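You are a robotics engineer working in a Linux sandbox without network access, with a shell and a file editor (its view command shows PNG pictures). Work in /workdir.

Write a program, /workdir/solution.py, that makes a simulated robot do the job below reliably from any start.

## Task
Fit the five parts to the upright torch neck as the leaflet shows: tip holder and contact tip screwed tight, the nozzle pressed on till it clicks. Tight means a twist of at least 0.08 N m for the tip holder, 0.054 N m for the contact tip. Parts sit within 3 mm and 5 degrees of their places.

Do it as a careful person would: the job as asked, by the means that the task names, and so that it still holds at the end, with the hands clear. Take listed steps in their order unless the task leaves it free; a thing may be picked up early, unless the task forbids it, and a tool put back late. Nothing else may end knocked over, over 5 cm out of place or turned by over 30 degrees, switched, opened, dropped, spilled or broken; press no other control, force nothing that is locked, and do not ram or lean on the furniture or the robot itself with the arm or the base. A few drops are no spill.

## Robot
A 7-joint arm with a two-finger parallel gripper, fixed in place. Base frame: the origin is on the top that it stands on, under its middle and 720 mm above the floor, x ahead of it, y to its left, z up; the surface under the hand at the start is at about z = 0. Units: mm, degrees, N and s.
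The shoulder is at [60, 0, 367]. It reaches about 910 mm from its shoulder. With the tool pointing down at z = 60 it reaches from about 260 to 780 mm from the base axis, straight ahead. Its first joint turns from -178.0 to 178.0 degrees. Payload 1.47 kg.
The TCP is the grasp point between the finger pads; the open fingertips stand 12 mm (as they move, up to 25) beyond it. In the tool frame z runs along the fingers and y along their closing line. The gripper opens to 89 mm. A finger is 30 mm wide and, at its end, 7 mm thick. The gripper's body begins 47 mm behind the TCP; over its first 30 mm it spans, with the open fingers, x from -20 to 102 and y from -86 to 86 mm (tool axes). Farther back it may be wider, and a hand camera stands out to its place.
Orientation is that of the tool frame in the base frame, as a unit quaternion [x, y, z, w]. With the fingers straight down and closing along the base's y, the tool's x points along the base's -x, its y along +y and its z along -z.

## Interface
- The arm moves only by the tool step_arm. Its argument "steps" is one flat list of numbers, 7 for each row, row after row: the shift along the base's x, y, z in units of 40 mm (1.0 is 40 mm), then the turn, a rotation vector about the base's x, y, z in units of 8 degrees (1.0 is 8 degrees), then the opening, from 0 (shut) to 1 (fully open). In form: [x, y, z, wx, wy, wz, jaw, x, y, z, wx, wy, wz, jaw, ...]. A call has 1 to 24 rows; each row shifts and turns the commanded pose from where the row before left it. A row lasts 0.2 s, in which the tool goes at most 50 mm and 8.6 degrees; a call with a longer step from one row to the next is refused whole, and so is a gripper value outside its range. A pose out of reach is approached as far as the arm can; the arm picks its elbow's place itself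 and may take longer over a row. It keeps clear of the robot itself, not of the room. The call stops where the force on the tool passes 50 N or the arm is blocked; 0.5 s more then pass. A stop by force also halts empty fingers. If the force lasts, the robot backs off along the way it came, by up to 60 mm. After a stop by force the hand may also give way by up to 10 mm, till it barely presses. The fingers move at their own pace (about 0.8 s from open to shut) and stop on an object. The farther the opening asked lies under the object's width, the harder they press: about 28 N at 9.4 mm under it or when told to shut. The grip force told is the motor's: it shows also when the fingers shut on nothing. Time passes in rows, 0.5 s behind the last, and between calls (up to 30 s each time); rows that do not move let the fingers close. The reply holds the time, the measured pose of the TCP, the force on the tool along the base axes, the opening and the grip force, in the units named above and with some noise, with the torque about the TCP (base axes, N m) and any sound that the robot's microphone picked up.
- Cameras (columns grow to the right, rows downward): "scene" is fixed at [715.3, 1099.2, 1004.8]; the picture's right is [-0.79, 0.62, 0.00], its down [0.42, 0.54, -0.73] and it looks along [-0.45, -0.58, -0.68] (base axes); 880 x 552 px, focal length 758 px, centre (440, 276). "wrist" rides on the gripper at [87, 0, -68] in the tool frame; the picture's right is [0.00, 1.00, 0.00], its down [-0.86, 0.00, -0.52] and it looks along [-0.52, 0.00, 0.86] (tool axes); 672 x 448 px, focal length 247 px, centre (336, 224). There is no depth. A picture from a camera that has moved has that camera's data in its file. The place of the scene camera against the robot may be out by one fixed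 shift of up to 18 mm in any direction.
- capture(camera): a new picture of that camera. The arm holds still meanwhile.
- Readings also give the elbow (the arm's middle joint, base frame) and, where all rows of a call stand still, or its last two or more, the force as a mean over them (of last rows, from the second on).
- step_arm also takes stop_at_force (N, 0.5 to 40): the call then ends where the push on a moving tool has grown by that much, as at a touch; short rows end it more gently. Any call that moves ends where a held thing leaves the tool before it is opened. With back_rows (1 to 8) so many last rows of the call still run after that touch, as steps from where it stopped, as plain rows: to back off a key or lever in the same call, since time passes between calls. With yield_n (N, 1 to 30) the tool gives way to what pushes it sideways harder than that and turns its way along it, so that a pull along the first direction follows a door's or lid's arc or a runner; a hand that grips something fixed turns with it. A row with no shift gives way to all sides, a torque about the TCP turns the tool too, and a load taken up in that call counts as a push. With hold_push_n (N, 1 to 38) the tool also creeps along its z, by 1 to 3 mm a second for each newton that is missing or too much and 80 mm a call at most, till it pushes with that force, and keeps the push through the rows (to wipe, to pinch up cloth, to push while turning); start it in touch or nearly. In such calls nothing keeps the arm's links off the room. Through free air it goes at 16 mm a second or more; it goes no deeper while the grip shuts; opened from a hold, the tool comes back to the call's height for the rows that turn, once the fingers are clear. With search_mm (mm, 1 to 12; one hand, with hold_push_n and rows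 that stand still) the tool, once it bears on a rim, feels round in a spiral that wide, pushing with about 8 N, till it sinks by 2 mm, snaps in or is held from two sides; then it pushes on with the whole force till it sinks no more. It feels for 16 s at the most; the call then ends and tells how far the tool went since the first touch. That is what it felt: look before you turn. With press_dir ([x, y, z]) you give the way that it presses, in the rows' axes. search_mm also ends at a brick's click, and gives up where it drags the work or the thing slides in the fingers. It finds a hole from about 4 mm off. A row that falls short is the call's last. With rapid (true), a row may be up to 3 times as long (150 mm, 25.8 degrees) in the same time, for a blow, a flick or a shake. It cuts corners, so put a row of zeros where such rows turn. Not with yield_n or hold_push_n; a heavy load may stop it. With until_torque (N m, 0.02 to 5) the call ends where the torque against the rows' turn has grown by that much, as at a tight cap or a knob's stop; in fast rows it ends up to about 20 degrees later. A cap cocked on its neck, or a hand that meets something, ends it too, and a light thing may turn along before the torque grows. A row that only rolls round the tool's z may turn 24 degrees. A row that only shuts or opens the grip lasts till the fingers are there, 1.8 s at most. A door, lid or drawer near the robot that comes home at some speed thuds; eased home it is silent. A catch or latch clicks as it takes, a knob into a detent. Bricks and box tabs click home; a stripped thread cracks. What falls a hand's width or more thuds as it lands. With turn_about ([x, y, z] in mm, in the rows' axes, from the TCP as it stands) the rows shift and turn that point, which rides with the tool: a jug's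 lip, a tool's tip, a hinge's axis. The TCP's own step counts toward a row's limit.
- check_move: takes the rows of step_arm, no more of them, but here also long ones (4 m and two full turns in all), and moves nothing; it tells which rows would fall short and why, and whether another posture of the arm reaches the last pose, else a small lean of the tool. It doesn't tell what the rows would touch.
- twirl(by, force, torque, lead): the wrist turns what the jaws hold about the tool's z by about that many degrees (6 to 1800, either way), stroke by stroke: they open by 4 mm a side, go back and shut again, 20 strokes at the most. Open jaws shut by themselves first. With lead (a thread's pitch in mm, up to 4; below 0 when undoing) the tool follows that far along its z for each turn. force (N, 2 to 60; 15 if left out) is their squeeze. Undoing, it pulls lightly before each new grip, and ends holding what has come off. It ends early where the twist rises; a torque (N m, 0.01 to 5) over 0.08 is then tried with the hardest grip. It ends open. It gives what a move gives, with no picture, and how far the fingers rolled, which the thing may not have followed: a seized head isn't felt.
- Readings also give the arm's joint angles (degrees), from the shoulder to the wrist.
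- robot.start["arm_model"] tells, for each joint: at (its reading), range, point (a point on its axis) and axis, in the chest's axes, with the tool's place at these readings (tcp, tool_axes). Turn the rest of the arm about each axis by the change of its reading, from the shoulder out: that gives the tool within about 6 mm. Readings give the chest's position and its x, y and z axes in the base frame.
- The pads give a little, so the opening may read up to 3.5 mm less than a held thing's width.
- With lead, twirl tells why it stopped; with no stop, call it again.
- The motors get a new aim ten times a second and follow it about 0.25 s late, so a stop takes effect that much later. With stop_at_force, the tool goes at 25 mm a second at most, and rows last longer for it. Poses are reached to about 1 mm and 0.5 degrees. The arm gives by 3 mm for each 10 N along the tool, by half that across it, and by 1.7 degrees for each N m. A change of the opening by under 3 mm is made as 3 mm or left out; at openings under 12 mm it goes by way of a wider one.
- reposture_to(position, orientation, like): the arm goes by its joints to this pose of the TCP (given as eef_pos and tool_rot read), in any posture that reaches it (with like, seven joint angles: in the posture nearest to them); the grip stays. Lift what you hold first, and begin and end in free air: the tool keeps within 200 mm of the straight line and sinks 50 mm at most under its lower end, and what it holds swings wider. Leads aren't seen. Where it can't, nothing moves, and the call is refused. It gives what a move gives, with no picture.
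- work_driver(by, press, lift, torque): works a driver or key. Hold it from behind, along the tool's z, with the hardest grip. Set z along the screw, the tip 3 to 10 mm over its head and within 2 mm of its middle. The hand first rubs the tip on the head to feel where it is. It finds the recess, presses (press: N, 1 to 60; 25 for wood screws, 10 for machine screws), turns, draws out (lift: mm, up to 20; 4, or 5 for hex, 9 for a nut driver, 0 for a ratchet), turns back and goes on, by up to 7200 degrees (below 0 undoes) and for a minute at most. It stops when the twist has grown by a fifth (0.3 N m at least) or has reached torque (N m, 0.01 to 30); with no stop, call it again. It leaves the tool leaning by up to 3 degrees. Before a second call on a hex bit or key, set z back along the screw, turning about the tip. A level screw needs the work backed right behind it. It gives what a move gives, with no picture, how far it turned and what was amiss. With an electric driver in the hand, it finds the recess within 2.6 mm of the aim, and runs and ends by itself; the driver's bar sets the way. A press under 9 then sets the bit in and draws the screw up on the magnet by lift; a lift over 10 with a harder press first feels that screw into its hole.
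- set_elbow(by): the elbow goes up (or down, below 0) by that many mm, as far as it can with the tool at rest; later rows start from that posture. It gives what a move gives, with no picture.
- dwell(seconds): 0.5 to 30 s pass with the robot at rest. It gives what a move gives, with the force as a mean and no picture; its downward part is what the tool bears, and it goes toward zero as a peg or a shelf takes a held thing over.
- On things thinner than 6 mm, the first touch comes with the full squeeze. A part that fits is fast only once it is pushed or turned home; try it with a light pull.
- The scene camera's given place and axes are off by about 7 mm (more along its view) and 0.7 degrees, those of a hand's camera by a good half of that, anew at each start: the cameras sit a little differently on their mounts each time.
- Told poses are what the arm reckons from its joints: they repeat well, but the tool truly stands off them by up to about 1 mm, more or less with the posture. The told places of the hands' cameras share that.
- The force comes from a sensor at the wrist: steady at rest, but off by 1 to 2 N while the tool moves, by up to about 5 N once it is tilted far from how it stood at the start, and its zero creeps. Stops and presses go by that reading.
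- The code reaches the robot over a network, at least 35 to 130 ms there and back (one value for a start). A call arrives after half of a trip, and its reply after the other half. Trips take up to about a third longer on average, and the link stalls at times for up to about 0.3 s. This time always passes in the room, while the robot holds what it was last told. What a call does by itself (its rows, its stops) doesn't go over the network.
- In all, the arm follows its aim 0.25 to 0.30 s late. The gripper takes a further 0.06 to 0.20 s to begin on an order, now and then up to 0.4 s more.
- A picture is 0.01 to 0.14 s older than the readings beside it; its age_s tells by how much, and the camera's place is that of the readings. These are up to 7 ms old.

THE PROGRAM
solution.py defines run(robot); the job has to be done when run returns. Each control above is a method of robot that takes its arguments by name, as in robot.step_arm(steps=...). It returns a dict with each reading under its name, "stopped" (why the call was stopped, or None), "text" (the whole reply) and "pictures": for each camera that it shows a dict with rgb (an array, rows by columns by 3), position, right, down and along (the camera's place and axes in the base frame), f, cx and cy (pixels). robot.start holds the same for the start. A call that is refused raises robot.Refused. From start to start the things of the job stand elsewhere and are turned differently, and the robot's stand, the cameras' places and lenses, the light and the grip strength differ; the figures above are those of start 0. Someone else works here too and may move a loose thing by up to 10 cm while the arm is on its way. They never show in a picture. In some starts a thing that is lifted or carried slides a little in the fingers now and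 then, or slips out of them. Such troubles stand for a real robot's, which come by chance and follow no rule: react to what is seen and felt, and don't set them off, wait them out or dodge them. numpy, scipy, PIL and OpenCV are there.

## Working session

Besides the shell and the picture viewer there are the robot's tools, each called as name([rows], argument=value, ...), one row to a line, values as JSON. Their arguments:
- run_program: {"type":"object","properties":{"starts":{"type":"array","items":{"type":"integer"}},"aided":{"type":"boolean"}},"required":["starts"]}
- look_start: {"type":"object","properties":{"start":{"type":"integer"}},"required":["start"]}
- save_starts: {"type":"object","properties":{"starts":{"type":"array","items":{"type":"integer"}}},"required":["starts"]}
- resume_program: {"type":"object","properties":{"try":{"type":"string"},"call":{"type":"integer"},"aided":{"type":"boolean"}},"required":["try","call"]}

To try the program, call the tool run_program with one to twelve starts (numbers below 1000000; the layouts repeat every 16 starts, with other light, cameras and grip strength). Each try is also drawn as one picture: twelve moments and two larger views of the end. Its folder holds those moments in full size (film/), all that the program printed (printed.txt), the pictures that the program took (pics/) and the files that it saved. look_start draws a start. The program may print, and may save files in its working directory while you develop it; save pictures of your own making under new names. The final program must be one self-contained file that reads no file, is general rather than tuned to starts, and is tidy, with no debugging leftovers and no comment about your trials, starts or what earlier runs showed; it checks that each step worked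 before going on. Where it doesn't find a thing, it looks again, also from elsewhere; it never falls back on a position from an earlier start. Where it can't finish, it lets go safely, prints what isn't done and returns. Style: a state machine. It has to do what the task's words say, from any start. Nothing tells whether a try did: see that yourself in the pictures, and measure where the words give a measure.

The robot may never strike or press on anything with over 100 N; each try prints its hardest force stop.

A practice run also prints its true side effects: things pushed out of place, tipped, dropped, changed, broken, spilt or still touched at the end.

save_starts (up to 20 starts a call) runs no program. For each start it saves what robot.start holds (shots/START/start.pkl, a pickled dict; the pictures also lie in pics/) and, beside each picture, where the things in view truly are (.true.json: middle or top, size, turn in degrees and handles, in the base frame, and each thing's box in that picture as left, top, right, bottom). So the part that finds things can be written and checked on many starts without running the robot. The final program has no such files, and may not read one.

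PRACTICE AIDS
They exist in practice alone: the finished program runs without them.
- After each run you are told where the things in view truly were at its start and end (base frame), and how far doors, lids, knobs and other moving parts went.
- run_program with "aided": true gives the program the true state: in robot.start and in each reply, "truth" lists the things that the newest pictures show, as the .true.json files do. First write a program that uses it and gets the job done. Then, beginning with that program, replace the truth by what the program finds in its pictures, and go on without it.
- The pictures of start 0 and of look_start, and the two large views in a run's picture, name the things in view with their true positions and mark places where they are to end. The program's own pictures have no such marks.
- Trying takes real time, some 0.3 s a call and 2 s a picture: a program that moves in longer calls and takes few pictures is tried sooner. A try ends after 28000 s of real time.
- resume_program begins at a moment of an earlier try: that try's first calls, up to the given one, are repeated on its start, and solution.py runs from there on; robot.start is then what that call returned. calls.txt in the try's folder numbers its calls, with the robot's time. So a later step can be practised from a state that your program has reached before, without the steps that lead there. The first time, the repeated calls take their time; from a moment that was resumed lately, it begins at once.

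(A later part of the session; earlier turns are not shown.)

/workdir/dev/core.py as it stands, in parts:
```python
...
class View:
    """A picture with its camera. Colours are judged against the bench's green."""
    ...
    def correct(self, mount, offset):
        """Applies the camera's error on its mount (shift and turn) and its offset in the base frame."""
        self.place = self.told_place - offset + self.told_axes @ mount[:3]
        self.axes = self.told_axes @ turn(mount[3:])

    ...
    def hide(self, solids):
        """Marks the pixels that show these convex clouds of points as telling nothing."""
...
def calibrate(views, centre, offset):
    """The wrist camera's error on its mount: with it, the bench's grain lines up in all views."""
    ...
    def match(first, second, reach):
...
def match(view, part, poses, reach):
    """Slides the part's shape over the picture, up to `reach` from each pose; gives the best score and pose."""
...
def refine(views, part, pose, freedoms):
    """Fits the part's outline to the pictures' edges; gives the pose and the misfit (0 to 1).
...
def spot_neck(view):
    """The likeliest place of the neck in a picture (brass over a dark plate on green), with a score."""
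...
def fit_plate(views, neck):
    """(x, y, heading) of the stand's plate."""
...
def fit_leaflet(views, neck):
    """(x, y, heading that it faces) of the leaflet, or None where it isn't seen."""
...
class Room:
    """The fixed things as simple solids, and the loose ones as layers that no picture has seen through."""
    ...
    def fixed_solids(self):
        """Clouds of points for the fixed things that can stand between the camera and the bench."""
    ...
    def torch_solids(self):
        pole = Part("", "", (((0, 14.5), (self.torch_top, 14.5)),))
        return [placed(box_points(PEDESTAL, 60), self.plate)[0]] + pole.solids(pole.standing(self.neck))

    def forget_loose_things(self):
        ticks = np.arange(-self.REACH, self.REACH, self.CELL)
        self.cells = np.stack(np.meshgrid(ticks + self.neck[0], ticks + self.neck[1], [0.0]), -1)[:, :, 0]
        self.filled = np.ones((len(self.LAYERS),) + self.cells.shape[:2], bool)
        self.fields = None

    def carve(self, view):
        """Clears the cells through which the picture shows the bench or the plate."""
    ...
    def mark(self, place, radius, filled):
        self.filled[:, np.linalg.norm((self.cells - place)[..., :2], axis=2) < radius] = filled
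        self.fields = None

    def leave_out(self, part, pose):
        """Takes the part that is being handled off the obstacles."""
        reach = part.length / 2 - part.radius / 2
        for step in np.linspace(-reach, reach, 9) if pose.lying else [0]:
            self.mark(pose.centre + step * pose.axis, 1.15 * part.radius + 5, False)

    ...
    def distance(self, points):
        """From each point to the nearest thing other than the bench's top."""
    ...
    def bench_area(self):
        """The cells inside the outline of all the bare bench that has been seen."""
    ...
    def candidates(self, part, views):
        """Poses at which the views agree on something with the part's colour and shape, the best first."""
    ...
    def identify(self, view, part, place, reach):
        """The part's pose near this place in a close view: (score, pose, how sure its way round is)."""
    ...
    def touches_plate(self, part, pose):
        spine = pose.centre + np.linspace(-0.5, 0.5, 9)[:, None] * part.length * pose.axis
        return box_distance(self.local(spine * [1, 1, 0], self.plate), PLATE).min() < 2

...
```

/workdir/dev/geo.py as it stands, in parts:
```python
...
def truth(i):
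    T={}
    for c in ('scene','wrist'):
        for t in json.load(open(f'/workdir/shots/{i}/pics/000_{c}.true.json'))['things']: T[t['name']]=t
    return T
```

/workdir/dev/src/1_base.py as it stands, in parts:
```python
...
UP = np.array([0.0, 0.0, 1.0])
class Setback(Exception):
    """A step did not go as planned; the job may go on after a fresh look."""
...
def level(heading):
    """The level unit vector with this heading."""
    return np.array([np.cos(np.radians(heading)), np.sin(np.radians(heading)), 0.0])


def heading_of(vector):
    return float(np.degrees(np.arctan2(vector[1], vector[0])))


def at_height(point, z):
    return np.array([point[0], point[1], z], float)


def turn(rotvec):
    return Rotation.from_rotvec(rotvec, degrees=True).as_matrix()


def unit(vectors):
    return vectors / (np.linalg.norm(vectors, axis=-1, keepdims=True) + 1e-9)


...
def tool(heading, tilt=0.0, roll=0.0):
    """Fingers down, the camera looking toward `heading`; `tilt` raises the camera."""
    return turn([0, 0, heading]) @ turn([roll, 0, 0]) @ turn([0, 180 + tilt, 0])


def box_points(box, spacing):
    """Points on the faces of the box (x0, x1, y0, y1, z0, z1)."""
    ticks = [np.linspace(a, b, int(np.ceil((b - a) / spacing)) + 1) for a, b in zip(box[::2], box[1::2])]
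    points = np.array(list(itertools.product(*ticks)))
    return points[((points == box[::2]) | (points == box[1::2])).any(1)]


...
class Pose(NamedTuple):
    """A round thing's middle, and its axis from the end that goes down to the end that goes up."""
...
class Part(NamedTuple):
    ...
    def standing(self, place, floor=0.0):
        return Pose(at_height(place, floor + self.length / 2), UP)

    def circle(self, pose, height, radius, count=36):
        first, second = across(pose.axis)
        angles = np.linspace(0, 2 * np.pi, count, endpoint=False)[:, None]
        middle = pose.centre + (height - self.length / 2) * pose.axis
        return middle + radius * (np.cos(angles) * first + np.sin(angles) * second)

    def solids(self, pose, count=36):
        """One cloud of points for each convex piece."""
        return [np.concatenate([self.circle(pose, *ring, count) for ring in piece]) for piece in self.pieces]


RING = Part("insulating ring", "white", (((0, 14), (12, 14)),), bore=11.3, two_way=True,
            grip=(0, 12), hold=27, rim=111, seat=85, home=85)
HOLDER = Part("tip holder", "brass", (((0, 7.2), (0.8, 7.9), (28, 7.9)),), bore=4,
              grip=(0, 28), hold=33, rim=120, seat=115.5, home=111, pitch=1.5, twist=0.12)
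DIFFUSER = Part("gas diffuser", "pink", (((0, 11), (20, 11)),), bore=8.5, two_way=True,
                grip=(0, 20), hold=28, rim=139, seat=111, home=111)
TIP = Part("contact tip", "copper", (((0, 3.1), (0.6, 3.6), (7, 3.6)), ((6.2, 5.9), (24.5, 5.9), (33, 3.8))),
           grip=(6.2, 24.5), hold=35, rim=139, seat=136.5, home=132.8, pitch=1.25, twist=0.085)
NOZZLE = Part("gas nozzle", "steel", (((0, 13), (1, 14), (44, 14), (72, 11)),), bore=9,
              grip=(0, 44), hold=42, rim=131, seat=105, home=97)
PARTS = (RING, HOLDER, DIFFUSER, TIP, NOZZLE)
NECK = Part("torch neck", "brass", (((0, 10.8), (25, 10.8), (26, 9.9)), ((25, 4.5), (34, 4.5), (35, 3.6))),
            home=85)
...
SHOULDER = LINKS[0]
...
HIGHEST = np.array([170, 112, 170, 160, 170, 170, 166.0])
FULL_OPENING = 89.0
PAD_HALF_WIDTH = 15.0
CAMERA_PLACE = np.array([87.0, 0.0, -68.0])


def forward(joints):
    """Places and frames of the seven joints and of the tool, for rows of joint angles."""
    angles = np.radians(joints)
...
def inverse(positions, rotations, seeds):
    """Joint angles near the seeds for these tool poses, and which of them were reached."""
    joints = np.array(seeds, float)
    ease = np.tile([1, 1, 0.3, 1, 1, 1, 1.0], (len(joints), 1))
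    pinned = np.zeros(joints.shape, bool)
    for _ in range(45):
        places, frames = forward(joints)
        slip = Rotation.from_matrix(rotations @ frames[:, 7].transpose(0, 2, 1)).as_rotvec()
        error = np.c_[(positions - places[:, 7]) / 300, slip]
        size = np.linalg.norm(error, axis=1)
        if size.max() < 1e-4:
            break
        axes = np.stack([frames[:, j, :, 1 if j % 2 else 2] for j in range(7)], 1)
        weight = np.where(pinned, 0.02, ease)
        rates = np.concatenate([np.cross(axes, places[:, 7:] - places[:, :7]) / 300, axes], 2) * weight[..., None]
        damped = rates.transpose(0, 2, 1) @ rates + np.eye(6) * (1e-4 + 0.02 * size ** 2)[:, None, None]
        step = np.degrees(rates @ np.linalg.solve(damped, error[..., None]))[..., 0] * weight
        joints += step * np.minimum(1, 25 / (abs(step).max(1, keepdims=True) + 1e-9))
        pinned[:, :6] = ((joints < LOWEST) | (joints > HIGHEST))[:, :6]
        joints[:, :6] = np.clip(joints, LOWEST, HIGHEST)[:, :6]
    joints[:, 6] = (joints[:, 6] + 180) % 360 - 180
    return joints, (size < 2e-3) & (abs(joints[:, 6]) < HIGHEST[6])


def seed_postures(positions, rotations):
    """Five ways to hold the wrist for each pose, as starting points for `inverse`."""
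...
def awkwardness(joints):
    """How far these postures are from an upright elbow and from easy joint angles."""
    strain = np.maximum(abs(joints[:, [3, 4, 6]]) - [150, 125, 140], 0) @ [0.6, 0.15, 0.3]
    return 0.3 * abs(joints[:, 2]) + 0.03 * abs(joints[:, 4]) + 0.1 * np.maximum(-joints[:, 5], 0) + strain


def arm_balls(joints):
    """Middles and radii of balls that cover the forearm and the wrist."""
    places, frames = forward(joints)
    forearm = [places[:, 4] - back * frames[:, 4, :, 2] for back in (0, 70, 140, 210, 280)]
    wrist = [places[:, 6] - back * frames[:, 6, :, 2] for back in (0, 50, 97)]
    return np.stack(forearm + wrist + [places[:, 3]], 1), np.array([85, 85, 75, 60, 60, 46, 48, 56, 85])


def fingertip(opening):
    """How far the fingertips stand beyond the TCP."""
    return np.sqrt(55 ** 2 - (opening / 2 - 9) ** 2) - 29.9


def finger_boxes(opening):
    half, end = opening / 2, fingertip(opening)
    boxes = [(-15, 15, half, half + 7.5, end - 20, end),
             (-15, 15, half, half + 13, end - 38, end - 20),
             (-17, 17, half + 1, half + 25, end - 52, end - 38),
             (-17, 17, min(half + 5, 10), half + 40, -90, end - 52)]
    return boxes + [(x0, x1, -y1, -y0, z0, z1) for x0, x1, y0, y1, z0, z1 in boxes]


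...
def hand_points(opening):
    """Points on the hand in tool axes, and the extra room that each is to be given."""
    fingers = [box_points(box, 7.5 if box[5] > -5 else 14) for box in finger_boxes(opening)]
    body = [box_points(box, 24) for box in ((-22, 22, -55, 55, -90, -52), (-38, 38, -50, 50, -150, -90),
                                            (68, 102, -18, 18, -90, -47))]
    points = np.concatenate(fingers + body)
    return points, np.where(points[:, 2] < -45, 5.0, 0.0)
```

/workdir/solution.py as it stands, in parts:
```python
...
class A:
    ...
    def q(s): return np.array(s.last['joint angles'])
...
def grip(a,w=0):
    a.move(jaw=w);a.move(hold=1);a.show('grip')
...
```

```bash
cd /workdir/dev/src; python - <<'E'
import re
s=open('1_base.py').read()
s=s.replace('''    joints[:, 6] = (joints[:, 6] + 180) % 360 - 180
    return joints, (size < 2e-3) & (abs(joints[:, 6]) < HIGHEST[6])
''','''    return joints, size < 2e-3
''')
s=s.replace("(-17, 17, min(half + 5, 10), half + 40, -90, end - 52)]","(-17, 17, min(half + 2, 16), half + 40, -90, end - 52)]")
s=s.replace("((-22, 22, -55, 55, -90, -52), (-38, 38, -50, 50, -150, -90),\n                                            (68, 102, -18, 18, -90, -47))]","(PALM, HAND_BACK, CAMERA_BODY)]")
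s=s.replace("CAMERA_PLACE = np.array([87.0, 0.0, -68.0])\n","""CAMERA_PLACE = np.array([87.0, 0.0, -68.0])
CAMERA_BODY = (68, 102, -18, 18, -90, -47)
PALM = (-21, 21, -55, 55, -90, -45)
HAND_BACK = (-38, 38, -50, 50, -150, -90)
""")
open('1_base.py','w').write(s)
E
cat > 4_arm.py <<'E'
# ---------------------------------------------------------------- moving the arm

class Arm:
    """The robot's controls, with the commanded pose kept track of."""

    def __init__(self, robot):
        self.robot = robot
        self.opening = FULL_OPENING
        self.take(robot.start, adopt=True)

    def take(self, reply, adopt=False):
        self.reply = reply
        self.position = np.array(reply["eef_pos"], float)
        self.rotation = Rotation.from_quat(reply["tool_rot"]).as_matrix()
        self.joints = np.array(reply["joint angles"], float)
        self.width = reply["grip_width"]
        if adopt or reply["stopped"]:
            self.aim, self.aim_rotation = self.position, self.rotation

    def rows(self, position, rotation=None, step=35.0, rest=1, **options):
        """Commands a straight move; gives the reason where it was stopped."""
        rotation = self.aim_rotation if rotation is None else rotation
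        shift, spin = position - self.aim, Rotation.from_matrix(rotation @ self.aim_rotation.T).as_rotvec(degrees=True)
        count = int(np.ceil(max(np.linalg.norm(shift) / step, np.linalg.norm(spin) / 6, 1)))
        rows = np.zeros((count + rest, 7))
        rows[:count, :6] = np.r_[shift / 40, spin / 8] / count
        rows[:, 6] = self.opening / FULL_OPENING
        self.aim, self.aim_rotation = position, rotation
        for first in range(0, len(rows), 24):
            self.take(self.robot.step_arm(steps=rows[first:first + 24].ravel().tolist(), **options))
            if self.reply["stopped"]:
                return self.reply["stopped"]
        return None

    def line(self, position, rotation=None):
        stopped = self.rows(position, rotation)
        if stopped or np.linalg.norm(self.position - position) > 4:
            raise Setback(f"a move was cut short ({stopped})")

    def rise(self, by):
        self.line(self.aim + by * UP)

    def settle(self, position, rotation=None):
        """Goes to the position and trims off what the arm misses it by."""
        self.line(position, rotation)
        for _ in range(2):
            miss = position - self.position
            if np.linalg.norm(miss[:2]) > 0.35:
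                self.line(self.aim + 0.7 * miss)

    def touch(self, shift, step=1.0):
        """Moves by `shift` until something is touched; tells whether it was."""
        return bool(self.rows(self.aim + shift, step=step, rest=0, stop_at_force=3.0))

    def lower(self, height, step=1.0):
        return self.touch(min(height - self.position[2], 0) * UP, step)

    def jaws(self, opening):
        if opening != self.opening:
            self.opening = opening
            self.rows(self.aim, rest=2)

    def swing(self, position, rotation, joints):
        """Goes there by the joints; tells whether the robot agreed to."""
        try:
            reply = self.robot.reposture_to(position=position.tolist(), like=joints.tolist(),
                                            orientation=Rotation.from_matrix(rotation).as_quat().tolist())
        except self.robot.Refused:
            return False
        self.aim, self.aim_rotation = position, rotation
        self.take(reply)
        if reply["stopped"]:
            raise Setback(f"a swing was cut short ({reply['stopped']})")
        return True

    def feel_for_hole(self, width):
        rows = [0, 0, 0, 0, 0, 0, self.opening / FULL_OPENING] * 3
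        self.take(self.robot.step_arm(steps=rows, hold_push_n=7.0, search_mm=width), adopt=True)

    def twirl(self, **settings):
        self.take(self.robot.twirl(**settings), adopt=True)
        self.opening = self.width
        return self.reply["stopped"] or ""


class Reach(NamedTuple):
    """A pose of the hand that is fit to be taken, and the posture in which to arrive over it."""
    position: np.ndarray
    rotation: np.ndarray
    opening: float
    approach: float
    joints: np.ndarray


class Planner:
    """Picks poses and paths that the arm reaches without touching anything."""

    def __init__(self, arm, room):
        self.arm, self.room = arm, room
        self.load = np.empty((0, 3))

    def hand_gaps(self, positions, rotations, opening, off_bench=False):
        points, extra = hand_points(round(opening))
        points, extra = np.r_[points, self.load], np.r_[extra, np.zeros(len(self.load))]
        world = positions[:, None] + points @ rotations.transpose(0, 2, 1)
        over_bench = world[..., 2] if off_bench else np.where(extra > 0, world[..., 2], np.inf)
        return (np.minimum(self.room.distance(world), over_bench) - extra).min(1)

    def arm_gaps(self, joints):
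        middles, radii = arm_balls(joints)
        return (np.minimum(self.room.distance(middles), middles[..., 2]) - radii).min(1)

    def postures(self, positions, rotations, approach):
        """For each pose, the best joint angles at `approach` over it, and their cost (inf where none will do)."""
        seeds = seed_postures(positions, rotations)
        positions, rotations = np.repeat(positions, 5, 0), np.repeat(rotations, 5, 0)
        low, low_reached = inverse(positions, rotations, seeds)
        low[:, 6] = (low[:, 6] + 180) % 360 - 180
        high, high_reached = inverse(positions + approach * UP, rotations, low)
        gaps = np.minimum(self.arm_gaps(low), self.arm_gaps(high))
        fit = low_reached & high_reached & (gaps > 8) & (np.maximum(abs(low[:, 6]), abs(high[:, 6])) < HIGHEST[6])
        costs = awkwardness(low) + 0.2 * np.maximum(30 - gaps, 0) + 0.01 * abs(high - self.arm.joints).sum(1)
        costs = np.where(fit, costs, np.inf).reshape(-1, 5)
        return high.reshape(-1, 5, 7)[np.arange(len(costs)), costs.argmin(1)], costs.min(1)

    def choose(self, options, opening, approach, need, limit=np.inf):
        """The best of the (cost, position, rotation) options that leaves the hand `need` mm of room, or None."""
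        options, best, lowest = sorted(options, key=lambda option: option[0]), None, limit
        for first in range(0, len(options), 60):
            costs, positions, rotations = map(np.array, zip(*options[first:first + 60]))
            if costs[0] > lowest - 2:
                break
            gaps = np.minimum(*(self.hand_gaps(positions + up * UP, rotations, opening) for up in (0, approach)))
            free = gaps >= need
            if free.any():
                positions, rotations = positions[free], rotations[free]
                joints, effort = self.postures(positions, rotations, approach)
                costs = costs[free] + effort + np.maximum(need + 8 - gaps[free], 0)
                k = costs.argmin()
                if costs[k] < lowest:
                    best, lowest = Reach(positions[k], rotations[k], opening, approach, joints[k]), costs[k]
        return best

    def travel(self, reach):
        """Brings the hand over the reach: up as far as needed, round by the joints, and down again."""
        arm, goal = self.arm, reach.position + reach.approach * UP
        for height in (0, 100, 140, 190, 240, 300, 360, 420):
            ends = np.array([at_height(end, max(end[2], height)) for end in (arm.aim, goal)])
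            (first, last), reached = inverse(ends, np.array([arm.rotation, reach.rotation]), [arm.joints, reach.joints])
            path = np.linspace(first, last, 3 + int(abs(last - first).max() / 2.5))
            places, frames = forward(path)
            if (reached.all() and self.arm_gaps(path).min() > 12
                    and self.hand_gaps(places[:, 7], frames[:, 7], arm.width, off_bench=True).min() > 20):
                if height > arm.aim[2]:
                    arm.line(ends[0])
                if arm.swing(ends[1], reach.rotation, last):
                    if height > goal[2]:
                        arm.line(goal)
                    return
        raise Setback("there is no free way for the arm")


# ---------------------------------------------------------------- ways to take and set down a part

ROLL_OVER_TILTS = (-18, 72)


def lowest_finger_point(rotation, opening):
    """The lowest corner of the fingertips from the TCP, whether they are open this far or shut."""
    corners = np.array(list(itertools.product((-15, 15), (-opening / 2 - 7.5, opening / 2 + 7.5), [25.1]))) @ rotation.T
    return corners[:, 2].min()


def in_hand(pose, position, rotation):
    """The pose in tool axes once the shutting fingers have centred the part."""
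    return Pose((pose.centre - position) @ rotation * [1, 0, 1], unit(pose.axis @ rotation * [1, 0, 1]))


def in_room(held, position, rotation):
    return Pose(position + rotation @ held.centre, rotation @ held.axis)


def top_grasps(part, pose):
    position = pose.centre + (part.hold - part.length / 2) * UP
    toward = heading_of(SHOULDER - position)
    return [(abs(offset) / 40, position, tool(round(toward) + offset)) for offset in range(-165, 166, 15)]


def roll_over_grasps(part, pose):
    """Grasps from which a quarter turn of the hand sets the part on its lower end, or lays a standing one down."""
    tilt = ROLL_OVER_TILTS[0]
    if not pose.lying:
        headings, heels = range(0, 360, 15), [part.radius]
    else:
        headings = [heading_of(-pose.axis) + flip for flip in ((0, 180) if part.two_way else (0,))]
        heels = [part.length / 2 - extra for extra in ((12, 6, 18) if part is NOZZLE else (0,))]
    height = 1.0 if pose.lying else max(1.5, part.length - 50)
    options = []
    for heading, (rank, heel) in itertools.product(headings, enumerate(heels)):
        rotation = tool(heading, tilt)
        setback = 2 * PAD_HALF_WIDTH * np.cos(np.radians(tilt)) + 1.2
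        corner = at_height(pose.centre + (heel - setback) * level(heading), height)
        options.append((rank, corner - rotation @ [PAD_HALF_WIDTH, 0, fingertip(2 * part.radius)], rotation))
    return options


def any_grasps(part, pose, opening):
    """All the grasps that hold the part well enough to move it, upright and central ones first."""
    if pose.lying:
        headings, rolls = heading_of(pose.axis) + np.array([0, 180]), (0, -12, 12)
    else:
        headings, rolls = range(0, 360, 15), (0,)
    spine = pose.centre + (np.linspace(*part.grip, 15)[:, None] - part.length / 2) * pose.axis
    span = (part.grip[1] - part.grip[0]) / 15
    lifts = (1, 4, 7.5, 10) if pose.lying else np.array([2, 8]) + max(0, part.length - 55)
    options = []
    for heading, tilt, roll in itertools.product(headings, (0, -15, 15, -30, 30, 45, 60), rolls):
        rotation = tool(heading, tilt, roll)
        upward = np.cross(level(heading), rotation[:, 1])
        for along, lift in itertools.product(range(-24, 25, 6), lifts):
            position = spine[7] + along * level(heading)
            position = position + upward * (lift - lowest_finger_point(rotation, opening) - position[2]) / upward[2]
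            x, _, z = ((spine - position) @ rotation).T
            depth = np.clip(np.min([PAD_HALF_WIDTH - abs(x), 24.5 - z, z + 12], 0), 0, 4)
            if depth.sum() * span >= 18:
                hold = min(depth.sum() * span, 70)
                options.append((abs(tilt) / 8 + abs(roll) / 3 + abs(along) / 12 + (70 - hold) / 5, position, rotation))
    return options


E
cat > 5_job.py <<'E'
# ---------------------------------------------------------------- the job

class Job:
    """The state machine: each state does one step, checks it and returns the next state."""
    LOOK_OPENING = 60.0
    SETBACKS_PER_PART = 10
    MOVES_PER_PART = 12

    def __init__(self, robot):
        self.robot = robot
        self.arm, self.room = Arm(robot), Room()
        self.planner = Planner(self.arm, self.room)
        self.mount, self.offset = np.zeros(6), np.zeros(3)
        self.calibrated = False
        self.to_fit = list(PARTS)
        self.setbacks = self.moves = self.searches = 0
        self.pose = self.held = self.set_down_at = None
        self.leads = []

    @property
    def part(self):
        return self.to_fit[0]

    def run(self):
        state = self.find_torch
        while state:
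            try:
                state = state()
            except (Setback, self.robot.Refused) as setback:
                print(f"{self.part.name}: {setback}")
                self.setbacks += 1
                state = self.recover if self.setbacks <= self.SETBACKS_PER_PART else self.give_up

    # ------------------------------------------------------------ looking

    def look(self):
        """A wrist picture in which the hand is masked."""
        view = View(self.robot.capture(camera="wrist")["pictures"]["wrist"])
        view.correct(self.mount, self.offset)
        view.offset = view.told_place - self.arm.position - self.arm.rotation @ CAMERA_PLACE
        view.hide([self.arm.position + box_points(box, 100) @ self.arm.rotation.T
                   for box in finger_boxes(self.arm.width) + [PALM]])
        return view

    def look_at_bench(self):
        view = self.look()
        view.hide(self.room.fixed_solids() + self.room.torch_solids())
        self.room.carve(view)
        return view

    def tour(self, centre, height, back, look, twist=0):
        """Pictures from four sides of a place."""
        self.arm.jaws(self.LOOK_OPENING)
        toward, views = heading_of(SHOULDER - centre), []
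        for offset in np.array([-135, -45, 45, 135]) * (1 if self.arm.joints[6] > 0 else -1) + twist:
            heading = toward + offset
            options = [(up / 20, at_height(centre, height + up) - back * level(heading), tool(heading))
                       for up in (0, 50, 100)]
            reach = self.planner.choose(options, self.LOOK_OPENING, approach=0, need=22)
            if reach:
                self.planner.travel(reach)
                self.arm.line(reach.position)
                views.append(look())
        return views

    def viewpoint(self, pose, avoid=None):
        """A reach from which the camera has a close, free view of the pose."""
        options = []
        for heading, height, ahead in itertools.product(range(0, 360, 20), (0, 40, 90, 160), (0, 45, 90, -40)):
            if avoid is None or level(heading) @ avoid < 0.5:
                position = at_height(pose.centre, max(80, 2 * pose.centre[2] + 45) + height) + ahead * level(heading)
                options.append((height / 10 + abs(ahead) / 15, position, tool(heading)))
        cameras = np.array([position + rotation @ CAMERA_PLACE for _, position, rotation in options])
        sight = self.room.distance(np.linspace(cameras, pose.centre + 0.35 * (cameras - pose.centre), 8)).min(0)
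        options = [(cost + max(25 - gap, 0), *rest) for (cost, *rest), gap in zip(options, sight)]
        return self.planner.choose(options, self.LOOK_OPENING, approach=0, need=15)

    # ------------------------------------------------------------ states: getting to know the place

    def find_torch(self):
        for way in (None, 0, 55, -55):
            if way is not None:
                position = at_height(SHOULDER + 450 * level(way), 380)
                reach = self.planner.choose([(0, position, tool(way + 180))], FULL_OPENING, approach=0, need=20)
                if reach is None:
                    continue
                self.planner.travel(reach)
            for camera in ("scene", "wrist"):
                score, place = spot_neck(View(self.robot.capture(camera=camera)["pictures"][camera]))
                if score > 0.5:
                    self.room.neck = place
                    return self.measure_room
        raise Setback("the torch neck is not to be seen")

    def measure_room(self):
        room = self.room
        high = self.tour(room.neck, 335, 60, self.look)
        places = [place for score, place in map(spot_neck, high) if score > 0.4]
        if len(places) < 2:
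            raise Setback("the torch neck is not where it seemed to be")
        room.neck = np.median(places, 0)
        room.plate, room.leaflet = fit_plate(high, room.neck), fit_leaflet(high, room.neck)
        if room.leaflet is None:
            raise Setback("the leaflet is not to be seen")
        low = self.tour(room.neck, 165, 0, self.look)
        if len(low) < 4:
            raise Setback("the torch neck cannot be seen from all sides")
        self.offset = np.mean([view.offset for view in low], 0) * [1, 1, 0]
        self.mount = calibrate(high + low, room.neck, self.offset)
        neck = NECK.standing(room.neck, NECK.home)
        neck = NECK.standing(np.mean([match(view, NECK, [neck], 8)[1].centre for view in low], 0), NECK.home)
        neck, misfit = refine(low, NECK, neck, [[3, 0, 0, 0, 0, 0], [0, 3, 0, 0, 0, 0], [0, 0, 1, 0, 0, 0]])
        if misfit > 0.7:
            raise Setback("the torch neck's outline does not fit")
        room.neck = at_height(neck.centre, 0)
        room.plate = fit_plate(high + low, room.neck)
        room.leaflet = fit_leaflet(high, room.neck)
        self.calibrated = True
        return self.search

    def search(self):
        """Maps the bench afresh and lists where the part may be; each failure widens the search."""
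        room = self.room
        room.filled = None
        views = self.tour(room.neck, 250, 50, self.look, twist=(0, 25, -25)[self.searches % 3])
        if self.searches:
            way = heading_of(room.neck - SHOULDER) + (90, -90, 0, 180)[(self.searches - 1) % 4]
            views += self.tour(room.neck + 170 * level(way), 300, 0, self.look)
        room.forget_loose_things()
        for view in views:
            view.hide(room.fixed_solids() + room.torch_solids())
            room.carve(view)
        self.searches += 1
        self.leads = [pose for score, pose in room.candidates(self.part, views)[:3] if score > 0.3]
        return self.inspect

    def inspect(self):
        """Looks closely at the next lead, if need be from several sides, to learn just how the part lies."""
        if not self.leads:
            raise Setback("not found")
        pose, seen_from = self.leads.pop(0), None
        self.arm.jaws(self.LOOK_OPENING)
        for _ in range(3):
            reach = self.viewpoint(pose, seen_from)
            if reach is None:
                break
            self.planner.travel(reach)
            self.arm.line(reach.position)
            score, pose, sureness = self.room.identify(self.look_at_bench(), self.part, pose.centre, 25)
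            if score < 0.35:
                break
            if score > 0.6 and sureness >= 1:
                self.pose, self.leads, self.searches = pose, [], 0
                self.room.leave_out(self.part, pose)
                return self.take
            seen_from = -reach.rotation[:, 0]
        return self.inspect

    # ------------------------------------------------------------ states: getting the part upright in the hand

    def take(self):
        """Takes the part to fit it if it stands, else to stand it up, else to move it to where there is room."""
        part, pose, planner = self.part, self.pose, self.planner
        self.moves += 1
        if self.moves > self.MOVES_PER_PART:
            return self.give_up
        openings = 2 * part.radius + np.array([18, 12, 7])
        on_bench = not self.room.touches_plate(part, pose)
        if on_bench:
            grasps = top_grasps(part, pose) if pose.upright else roll_over_grasps(part, pose)
            for opening in openings[:2]:
                reach = planner.choose(grasps, opening, approach=45 + 25 * (part is NOZZLE and not pose.lying),
                                       need=3, limit=25)
                if reach:
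                    self.grasp(reach)
                    return self.carry_to_torch if pose.upright else self.roll_over
        for opening, need in zip(openings, (4, 2.5, 1.5)):
            reach = planner.choose(any_grasps(part, pose, opening), opening, approach=50, need=need)
            if reach:
                self.grasp(reach)
                return self.move_aside
        raise Setback("there is no way to take hold of it")

    def grasp(self, reach):
        arm, part, room = self.arm, self.part, self.room
        self.planner.travel(reach)
        arm.jaws(reach.opening)
        arm.line(reach.position + reach.approach * UP)
        view, was = self.look_at_bench(), self.pose
        turns = (0, -4, 4, -8, 8) if was.lying else (0,)
        score, pose = match(view, part, [Pose(was.centre, turn(angle * UP) @ was.axis) for angle in turns], 14)
        if score < 0.45:
            raise Setback("it is no longer where it was")
        pose, _ = room.fit(view, part, pose)
        swivel = turn((heading_of(pose.axis) - heading_of(was.axis)) * was.lying * UP)
        position = at_height(pose.centre + swivel @ (reach.position - was.centre), reach.position[2])
        rotation = swivel @ reach.rotation
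        if self.planner.hand_gaps(position[None], rotation[None], reach.opening)[0] < 0.5:
            raise Setback("it has shifted toward something else")

        arm.settle(position + reach.approach * UP, rotation)
        blocked = arm.lower(position[2] + 7, step=2.5)
        if not blocked:
            blocked = arm.lower(position[2] - 2 * pose.lying, step=0.8)
        if blocked and arm.position[2] > position[2] + 2.5:
            raise Setback("the fingers met something on the way down")
        if blocked:
            arm.rise(0.5 + fingertip(2 * part.radius) - fingertip(reach.opening))
        arm.jaws(0.0)
        self.check_grip()
        self.held = in_hand(pose, arm.position, arm.rotation)
        self.planner.load = np.concatenate(part.solids(self.held, 8))
        self.taken_view = self.look()
        arm.rise(reach.approach)
        self.check_grip()

    def check_grip(self):
        if not -4 < self.arm.width - 2 * self.part.radius < 2:
            raise Setback(f"it is not in the fingers, which are {self.arm.width} mm apart")

    def free_places(self):
        """Places on the bench with room round them, and a cost for each."""
        room = self.room
        inland = cv2.distanceTransform(room.bench_area().view(np.uint8), cv2.DIST_L2, 5)[::14, ::14] * room.CELL
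        places = room.cells[::14, ::14][inland > 70]
        gaps, headroom = room.distance(places + 3 * UP), room.distance(places + 160 * UP)
        out = np.linalg.norm((places - SHOULDER)[:, :2], axis=1)
        costs = (np.linalg.norm((places - self.arm.position)[:, :2], axis=1) / 60 + np.maximum(75 - gaps, 0) / 5
                 + np.maximum(130 - headroom, 0) / 10 + np.maximum(170 - inland[inland > 70], 0) / 15
                 + np.maximum(abs(out - 490) - 70, 0) / 15)
        return [(cost, place) for cost, place, fit in zip(costs, places, (gaps > 30) & (out > 330) & (out < 680)) if fit]

    def resting_position(self, place, rotation):
        """Where the TCP is when the held part, its middle over the place, touches the bench."""
        return at_height(place - rotation @ self.held.centre, -(self.planner.load @ rotation[2]).min())

    def roll_over(self):
        options = []
        for cost, place in self.free_places():
            toward = round(heading_of(SHOULDER - place))
            for offset in (-45, 45, -60, 60, -30, 30):
                rotation = tool(toward + offset, ROLL_OVER_TILTS[1])
                options.append((cost, self.resting_position(place, rotation), rotation))
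        return self.set_down(options)

    def move_aside(self):
        """Sets the part down as it was taken, turned so that it is easy to roll over."""
        options, was = [], self.arm.aim_rotation
        for cost, place in self.free_places():
            for angle in range(0, 360, 30):
                rotation = turn(angle * UP) @ was
                facing = (rotation @ self.held.axis) @ unit((place - SHOULDER) * [1, 1, 0])
                options.append((cost + 4 * (1 - facing), self.resting_position(place, rotation), rotation))
        return self.set_down(options)

    def set_down(self, options):
        arm, part = self.arm, self.part
        reach = self.planner.choose(options, 2 * part.radius + 16, approach=45, need=6)
        if reach is None:
            raise Setback("there is no place to set it down")
        self.planner.travel(reach)
        self.check_grip()
        blocked = arm.lower(reach.position[2] + 8, step=2.5) or arm.lower(reach.position[2] - 8, step=0.6)
        self.check_grip()
        if not blocked or arm.position[2] > reach.position[2] + 9:
            self.room.mark(reach.position, 40, True)
            raise Setback("it did not meet the bench at the bench's height")
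        self.leads = [in_room(self.held, arm.position, arm.rotation)]
        self.let_go(reach.opening)
        arm.rise(45 + part.length / 2)
        return self.inspect

    def let_go(self, opening):
        self.arm.jaws(opening)
        self.held, self.planner.load = None, np.empty((0, 3))

    # ------------------------------------------------------------ states: fitting the part

    def over_torch(self, rotation, height):
        """The TCP's position that puts the held part's lower end on the torch's axis at this height."""
        return at_height(self.room.neck, height) - rotation @ self.lower_end()

    def lower_end(self):
        return self.held.centre - self.part.length / 2 * self.held.axis

    def end_height(self):
        return (self.arm.position + self.arm.rotation @ self.lower_end())[2]

    def carry_to_torch(self):
        toward = round(heading_of(SHOULDER - self.room.neck))
        rotations = [(abs(offset) / 30, tool(toward + offset)) for offset in range(-90, 91, 30)]
        options = [(cost, self.over_torch(rotation, self.room.torch_top + 10), rotation) for cost, rotation in rotations]
        reach = self.planner.choose(options, 2 * self.part.radius, approach=15, need=3)
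        if reach is None:
            raise Setback("the hand cannot get over the torch")
        self.planner.travel(reach)
        self.arm.line(reach.position)
        self.check_grip()
        self.over_view = self.look()
        return self.slip_on

    def slip_on(self):
        """Lowers the part onto the torch, feeling for the way in where it meets a rim."""
        arm, part = self.arm, self.part
        rotation = arm.aim_rotation
        for width in (3.0, 5.0, 7.0):
            arm.settle(self.over_torch(rotation, self.room.torch_top + 6), rotation)
            arm.lower(self.over_torch(rotation, part.rim + 3)[2], step=2.5)
            for felt in (False, True):
                if felt:
                    arm.feel_for_hole(width)
                    self.check_grip()
                arm.lower(self.over_torch(rotation, part.seat - 3)[2], step=0.8)
                self.check_grip()
                if self.end_height() < part.seat + min(2.5, (part.rim - part.seat) / 2):
                    return self.screw if part.pitch else self.press if part is NOZZLE else self.release
            arm.line(at_height(arm.aim, self.over_torch(rotation, self.room.torch_top + 6)[2]))
        raise Setback("it does not go onto the torch")

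    def back_off(self):
        """Opens the fingers and lifts them clear of the part on the torch."""
        top = max(self.room.torch_top, self.part.seat + self.part.length)
        self.let_go(2 * self.part.radius + 16)
        self.arm.line(at_height(self.arm.aim, top + 25 + 14))
        self.arm.line(at_height(self.room.neck, top + 25 + 14))

    def release(self):
        self.back_off()
        return self.confirm

    def screw(self):
        arm, part = self.arm, self.part
        for _ in range(4):
            ending = arm.twirl(by=1440, force=20, torque=part.twist, lead=part.pitch)
            self.held, self.planner.load = None, np.empty((0, 3))
            if ending:
                break
        self.back_off()
        if "torque asked" not in ending:
            raise Setback(f"it did not come tight ({ending})")
        proud = self.feel_top() - part.home - part.length
        arm.rise(15)
        if abs(proud) > 2:
            raise Setback(f"it came tight {proud:.1f} mm off its place")
        return self.confirm

    def feel_top(self):
        """The height of the top of the part on the torch, felt with the shut fingers."""
        arm = self.arm
        arm.jaws(0.0)
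        arm.lower(self.part.home + self.part.length + fingertip(0) - 5, step=0.8)
        return arm.position[2] - fingertip(0)

    def press(self):
        """Presses on the nozzle's top with the shut fingers, keeping them on its axis, till it clicks."""
        arm, part = self.arm, self.part
        self.back_off()
        self.feel_top()
        clicked, unloaded = False, arm.reply["ft_force"][2]
        for _ in range(40):
            push = arm.reply["ft_force"][2] - unloaded
            if clicked or push > 46 or arm.position[2] - fingertip(0) < part.home + part.length - 4:
                break
            stray = (self.room.neck - arm.position) * [1, 1, 0]
            stopped = arm.rows(arm.aim + 0.7 * stray - (2.5 if push < 36 else 1.0) * UP, rest=2)
            clicked = "snap" in arm.reply["text"] or "click" in arm.reply["text"]
            if stopped:
                break
        proud = arm.position[2] - fingertip(0) - part.home - part.length
        arm.rows(arm.position + 2 * UP, step=8)
        arm.line(at_height(self.room.neck, part.home + part.length + 25 + 20))
        if not clicked or abs(proud) > 2:
            raise Setback(f"no click; it stands {proud:.1f} mm proud")
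        return self.confirm

    def confirm(self):
        """Sees the part in its place before going on to the next one."""
        part = self.part
        self.arm.jaws(self.LOOK_OPENING)
        view, pose = self.look(), part.standing(self.room.neck, part.home)
        side = np.concatenate([part.circle(pose, height, part.radius) for height in np.linspace(*part.grip, 7)[1:-1]])
        facing = unit((side - pose.centre) * [1, 1, 0]) @ unit((view.place - pose.centre) * [1, 1, 0]) > 0.6
        share = view.share(part.colour, side[facing])
        if share < 0.5:
            raise Setback("it is not to be seen in its place")
        print(f"{part.name}: fitted")
        self.room.torch_top = max(self.room.torch_top, part.home + part.length)
        self.to_fit.pop(0)
        self.setbacks = self.moves = self.searches = 0
        return self.search if self.to_fit else self.finish

    # ------------------------------------------------------------ states: trouble and the end

    def recover(self):
        """Gets the hand empty and into free air, then starts on the part anew."""
        arm = self.arm
        arm.rows(arm.position, rest=2)
        holding = self.held is not None and arm.width > self.part.radius
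        if not holding:
            self.let_go(max(arm.opening, 2 * self.part.radius + 12))
        if self.calibrated:
            near_torch = np.linalg.norm((arm.position - self.room.neck)[:2]) < 40
            clear = self.room.torch_top + 25 + self.part.length + 10 if near_torch else 110
            arm.rows(at_height(arm.aim, max(arm.aim[2], clear)))
        return self.move_aside if holding else self.search if self.calibrated else self.find_torch

    def give_up(self):
        """Sets down what is held, right where the hand is."""
        arm = self.arm
        if self.held is not None:
            arm.lower(10, step=2.5)
            self.let_go(self.LOOK_OPENING)
        print("Not done: " + ", ".join(part.name for part in self.to_fit))
        return self.finish

    def finish(self):
        self.arm.rows(at_height(self.arm.aim, max(self.arm.aim[2], 300)))
        if not self.to_fit:
            print("All five parts are fitted.")


def run(robot):
    Job(robot).run()
E
cat > 9_debug.py <<'E'


# ======== development hooks ========
import pickle, time, sys, traceback
np.set_printoptions(precision=2, suppress=True, linewidth=220)
_LOG = []
_STD = ('t','eef_pos','tool_rot','ft_force','moment','grip_width','grip_force','joint angles','elbow','chest position','chest axes',"joints allow a turn about the tool's z of",'mean force')
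class _Rec:
    def __init__(s, robot):
        s._r = robot; s.Refused = robot.Refused; s.start = robot.start; s.n = 0; s.truth = {}; s.npic = 0
        s._t(robot.start); _LOG.append(('start', {}, dict(robot.start)))
    def _t(s, r):
        t = r.get('truth')
        if isinstance(t, dict): t = t.get('things', [])
        for x in t or []:
            if isinstance(x, dict) and 'name' in x: s.truth[x['name']] = x
    def __getattr__(s, name):
        def f(**k):
            s.n += 1
            try: r = getattr(s._r, name)(**k)
            except s.Refused as e:
                _LOG.append((name, k, e if False else ('refused', str(e)))); print(f'   [{s.n}] REFUSED', name, e); raise
            s._t(r); rr = dict(r)
            if rr.get('pictures'):
                rr['pictures'] = {c: dict(p, rgb=cv2.imencode('.png', p['rgb'])[1]) for c, p in rr['pictures'].items()}
            _LOG.append((name, k, rr))
            if name == 'capture':
                s.npic += 1; print(f'   [{s.n}] picture {s.npic}')
            else:
                extra = [x[:70] for x in r['text'].split('\n') if x.split(':')[0] not in _STD and 'force on the tool changed by as much' not in x]
                opt = {a: b for a, b in k.items() if a not in ('steps', 'position', 'orientation', 'like', 'stop_at_force')}
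                print(f"   [{s.n}] {name[:4]}{'G' if 'stop_at_force' in k else ''} t{r['t']} {r['eef_pos']} F{r['ft_force']} w{r['grip_width']} q{np.round(r['joint angles']).astype(int).tolist()}".replace(', ', ','),
                      ('like' + str(np.round(k['like']).astype(int).tolist()).replace(' ', '')) if 'like' in k else '', opt or '', 'TOUCH' if 'as much as was asked' in (r['stopped'] or '') else '', extra or '')
            return r
        return f
def _fmt(x):
    if isinstance(x, Pose): return f'P({x.centre} az{heading_of(x.axis):.1f} el{np.degrees(np.arcsin(np.clip(x.axis[2],-1,1))):.1f})'
    if isinstance(x, Reach): return f'Reach({x.position} z{x.rotation[:,2]} o{x.opening:.0f} q{np.round(x.joints)})'
    if isinstance(x, (tuple, list)): return '(' + ' '.join(_fmt(y) for y in x) + ')'
    if isinstance(x, (float, np.floating)): return f'{x:.2f}'
    return str(x)
def _trace(owner, name, pre=False):
    fn = owner[name] if isinstance(owner, dict) else getattr(owner, name)
    def g(*a, **k):
        if pre:
            j = a[0]; tr = j.robot.truth.get(j.to_fit[0].name) if j.to_fit else None
            print('==', name, j.to_fit[0].name if j.to_fit else '', 'held', _fmt(j.held), 'truth', tr and (tr['centre'], tr['tilt']))
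        t = time.process_time(); r = fn(*a, **k)
        if not pre: print('  ', name, _fmt(r), f'{time.process_time()-t:.1f}s')
        return r
    if isinstance(owner, dict): owner[name] = g
    else: setattr(owner, name, g)
for _n in ('calibrate', 'refine', 'fit_plate', 'fit_leaflet', 'band_contrast'): _trace(globals(), _n)
for _n in ('candidates', 'identify'): _trace(Room, _n)
_trace(Planner, 'choose'); _trace(View, 'share') if False else None
for _n in [n for n in ('find_torch','measure_room','search','inspect','take','roll_over','move_aside','carry_to_torch','slip_on','release','screw','press','confirm','recover','give_up','finish','rescue','reseat','check_hold') if hasattr(Job, n)]: _trace(Job, _n, True)
def run(robot):
    rec = _Rec(robot); job = Job(rec)
    try: job.run()
    except Exception: print('CRASH', traceback.format_exc())
    finally:
        if not getattr(robot, 'replay', False): pickle.dump(_LOG, open('log.pkl', 'wb'))
    print('END', job.room.neck, job.mount, job.offset, 'cpu', round(time.process_time()), 'left', [p.name for p in job.to_fit])
E
cd /workdir; cat > dev/build.sh <<'E'
cd /workdir; cat dev/src/[1-5]_*.py > dev/core.py
if [ "$1" = final ]; then cp dev/core.py solution.py; else cat dev/core.py dev/src/9_debug.py > solution.py; fi
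python -m py_compile solution.py && wc -l solution.py
E
sh dev/build.sh; cat > dev/v2.py <<'E'
import sys,time,pickle,glob;sys.path.insert(0,'dev')
from core import *
np.set_printoptions(precision=2,suppress=True,linewidth=200)
def load(f):
    r=pickle.load(open(f,'rb'));v=View(r['pictures']['wrist']);s=r['state'];R=Rotation.from_quat(s['tool_rot']).as_matrix()
    v.correct(np.array([-1.9,-1.3,-0.75,0.02,0.46,-0.42]),np.array([0,1.4,0]))
    v.hide([np.array(s['eef_pos'])+box_points(b,100)@R.T for b in finger_boxes(s['grip_width'])+[PALM]]);return v
d='runs/005_start0/'
H=[load(d+f'cal260_{k}.pkl') for k in (-135,-45,45,135)];L=[load(d+f'cal150_{k}.pkl') for k in (-135,-45,45,135)]
t=time.time();print([spot_neck(v) for v in H]);room=Room();room.neck=np.array([153,416,0.])
room.plate=fit_plate(H,room.neck);room.leaflet=fit_leaflet(H,room.neck);print(room.plate,room.leaflet,time.time()-t)
print(calibrate(H+L+[load(d+'noz1.pkl'),load(d+'diff1.pkl')],room.neck,np.array([0,1.4,0])),time.time()-t)
neck=NECK.standing(room.neck,85);print([match(v,NECK,[neck],8) for v in L])
print(refine(L,NECK,neck,[[3,0,0,0,0,0],[0,3,0,0,0,0],[0,0,1,0,0,0]]),time.time()-t)
room.forget_loose_things()
for v in H:v.hide(room.fixed_solids()+room.torch_solids());room.carve(v)
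print(time.time()-t)
cv2.imwrite('pics/a.png',cv2.resize((room.filled.sum(0)*50+room.bench_area()*40).astype(np.uint8),None,fx=2,fy=2,interpolation=0))
for p in PARTS: print(p.name,[(round(float(s),2),q.centre,round(heading_of(q.axis)),q.lying) for s,q in room.candidates(p,H)],time.time()-t)
for f,p,c in (('006_start0/06_hold',HOLDER,[49,442]),('005_start0/hold1',HOLDER,[49,442]),('006_start0/14_hold',HOLDER,[280,400]),('008_start0/06_tip',TIP,[25,532]),('008_start0/07_tip',TIP,[300,420]),('008_start0/12_tip',TIP,[300,420]),('008_start0/18_noz',NOZZLE,[72,557]),('008_start0/24_noz',NOZZLE,[300,420]),('008_start0/01_diff',DIFFUSER,[245,523]),('007_start0/01_ring',RING,[211,293])):
    t=time.time();s,q,su=room.identify(load(f'runs/{f}.pkl'),p,np.r_[c,0.],25);print(f,round(s,2),q.centre,q.axis,round(heading_of(q.axis),1),round(su,2),round(time.time()-t,2))
E
python dev/v2.py
```

```text
1447 solution.py
[(np.float32(0.80587935), array([152.8 , 413.84,   0.  ])), (np.float32(0.8036976), array([152.94, 416.22,   0.  ])), (np.float32(0.81393135), array([151.16, 416.23,   0.  ])), (np.float32(0.8131124), array([151.14, 414.31,   0.  ]))]
[153.5  416.    89.25] [-213.57  384.49  349.75] 0.64322829246521
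[-1.66 -1.23 -0.96  0.03  0.42 -0.39] 4.775208234786987
[(0.8837624788284302, Pose(centre=array([151.54, 415.06, 102.5 ]), axis=array([0., 0., 1.]))), (0.928716242313385, Pose(centre=array([151.74, 415.16, 102.5 ]), axis=array([0., 0., 1.]))), (0.8902271389961243, Pose(centre=array([151.9 , 414.41, 102.5 ]), axis=array([0., 0., 1.]))), (0.8581240773200989, Pose(centre=array([152.4 , 415.62, 102.5 ]), axis=array([0., 0., 1.])))]
(Pose(centre=array([152.11, 415.14, 102.63]), axis=array([0., 0., 1.])), 0.36742599744871535) 4.820294380187988
5.04911732673645
insulating ring [(0.78, array([118.73, 284.71,   6.  ]), 0, np.False_), (0.57, array([ 83.85, 582.35,  14.  ]), 150, np.True_), (0.57, array([ 85.18, 584.78,  14.  ]), 150, np.True_), (0.49, array([ 70.56, 556.64,  14.  ]), 150, np.True_), (0.49, array([147.32, 587.77,  14.  ]), 90, np.True_), (0.48, array([147.35, 588.08,  14.  ]), 90, np.True_), (0.47, array([154.7 , 612.27,  14.  ]), 0, np.True_), (0.46, array([150.23, 616.25,  14.  ]), 90, np.True_), (0.43, array([129.18, 609.29,  14.  ]), 0, np.True_), (0.43, array([129.69, 609.3 ,  14.  ]), 0, np.True_)] 5.373382091522217
tip holder [(0.81, array([ 49.14, 441.6 ,   7.9 ]), 120, np.True_), (0.62, array([ 46.82, 443.01,   7.9 ]), 105, np.True_)] 5.474084854125977
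gas diffuser [(0.86, array([245., 524.,  10.]), 0, np.False_), (0.51, array([247.66, 526.46,  11.  ]), 150, np.True_)] 5.556690692901611
contact tip [(0.85, array([ 24.4 , 531.85,   5.9 ]), 30, np.True_), (0.7, array([ 26.7 , 532.96,   5.9 ]), 30, np.True_)] 5.623676300048828
gas nozzle [(0.76, array([ 72.38, 560.66,  14.  ]), 60, np.True_), (0.75, array([ 70.33, 558.36,  14.  ]), 60, np.True_), (0.68, array([ 69.44, 559.21,  14.  ]), 60, np.True_), (0.68, array([ 75.55, 564.33,  14.  ]), 60, np.True_), (0.47, array([149.83, 590.11,  36.  ]), 0, np.False_), (0.44, array([152.43, 587.81,  36.  ]), 0, np.False_), (0.44, array([151.01, 591.77,  36.  ]), 0, np.False_), (0.42, array([149.56, 609.03,  14.  ]), 90, np.True_), (0.42, array([133.99, 608.06,  14.  ]), 90, np.True_), (0.42, array([115.76, 294.01,  36.  ]), 0, np.False_)] 6.115478038787842
006_start0/06_hold 0.86 [ 48.09 441.87   7.9 ] [ 0.4  -0.92  0.  ] -66.6 4.6 0.06
005_start0/hold1 0.84 [ 48.41 441.87   7.9 ] [ 0.39 -0.92  0.  ] -67.0 5.63 0.06
006_start0/14_hold 0.86 [279.78 399.13  14.  ] [0. 0. 1.] 0.0 5.63 0.05
008_start0/06_tip 0.93 [ 24.87 532.16   5.9 ] [-0.9  -0.44  0.  ] -153.9 1.44 0.06
008_start0/07_tip 0.91 [295.02 425.33   5.9 ] [ 0.66 -0.75  0.  ] -48.7 1.74 0.07
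008_start0/12_tip 0.9 [300.03 420.08  16.5 ] [0. 0. 1.] 0.0 2.24 0.05
008_start0/18_noz 0.89 [ 71.58 557.43  14.  ] [-0.47 -0.88  0.  ] -117.8 4.36 0.1
008_start0/24_noz 0.71 [300.5  419.17  36.  ] [0. 0. 1.] 0.0 7.13 0.07
008_start0/01_diff 0.92 [244.72 523.9   10.  ] [0. 0. 1.] 0.0 1.0 0.05
007_start0/01_ring 0.79 [210.41 291.28   6.  ] [0. 0. 1.] 0.0 1.0 0.05
```

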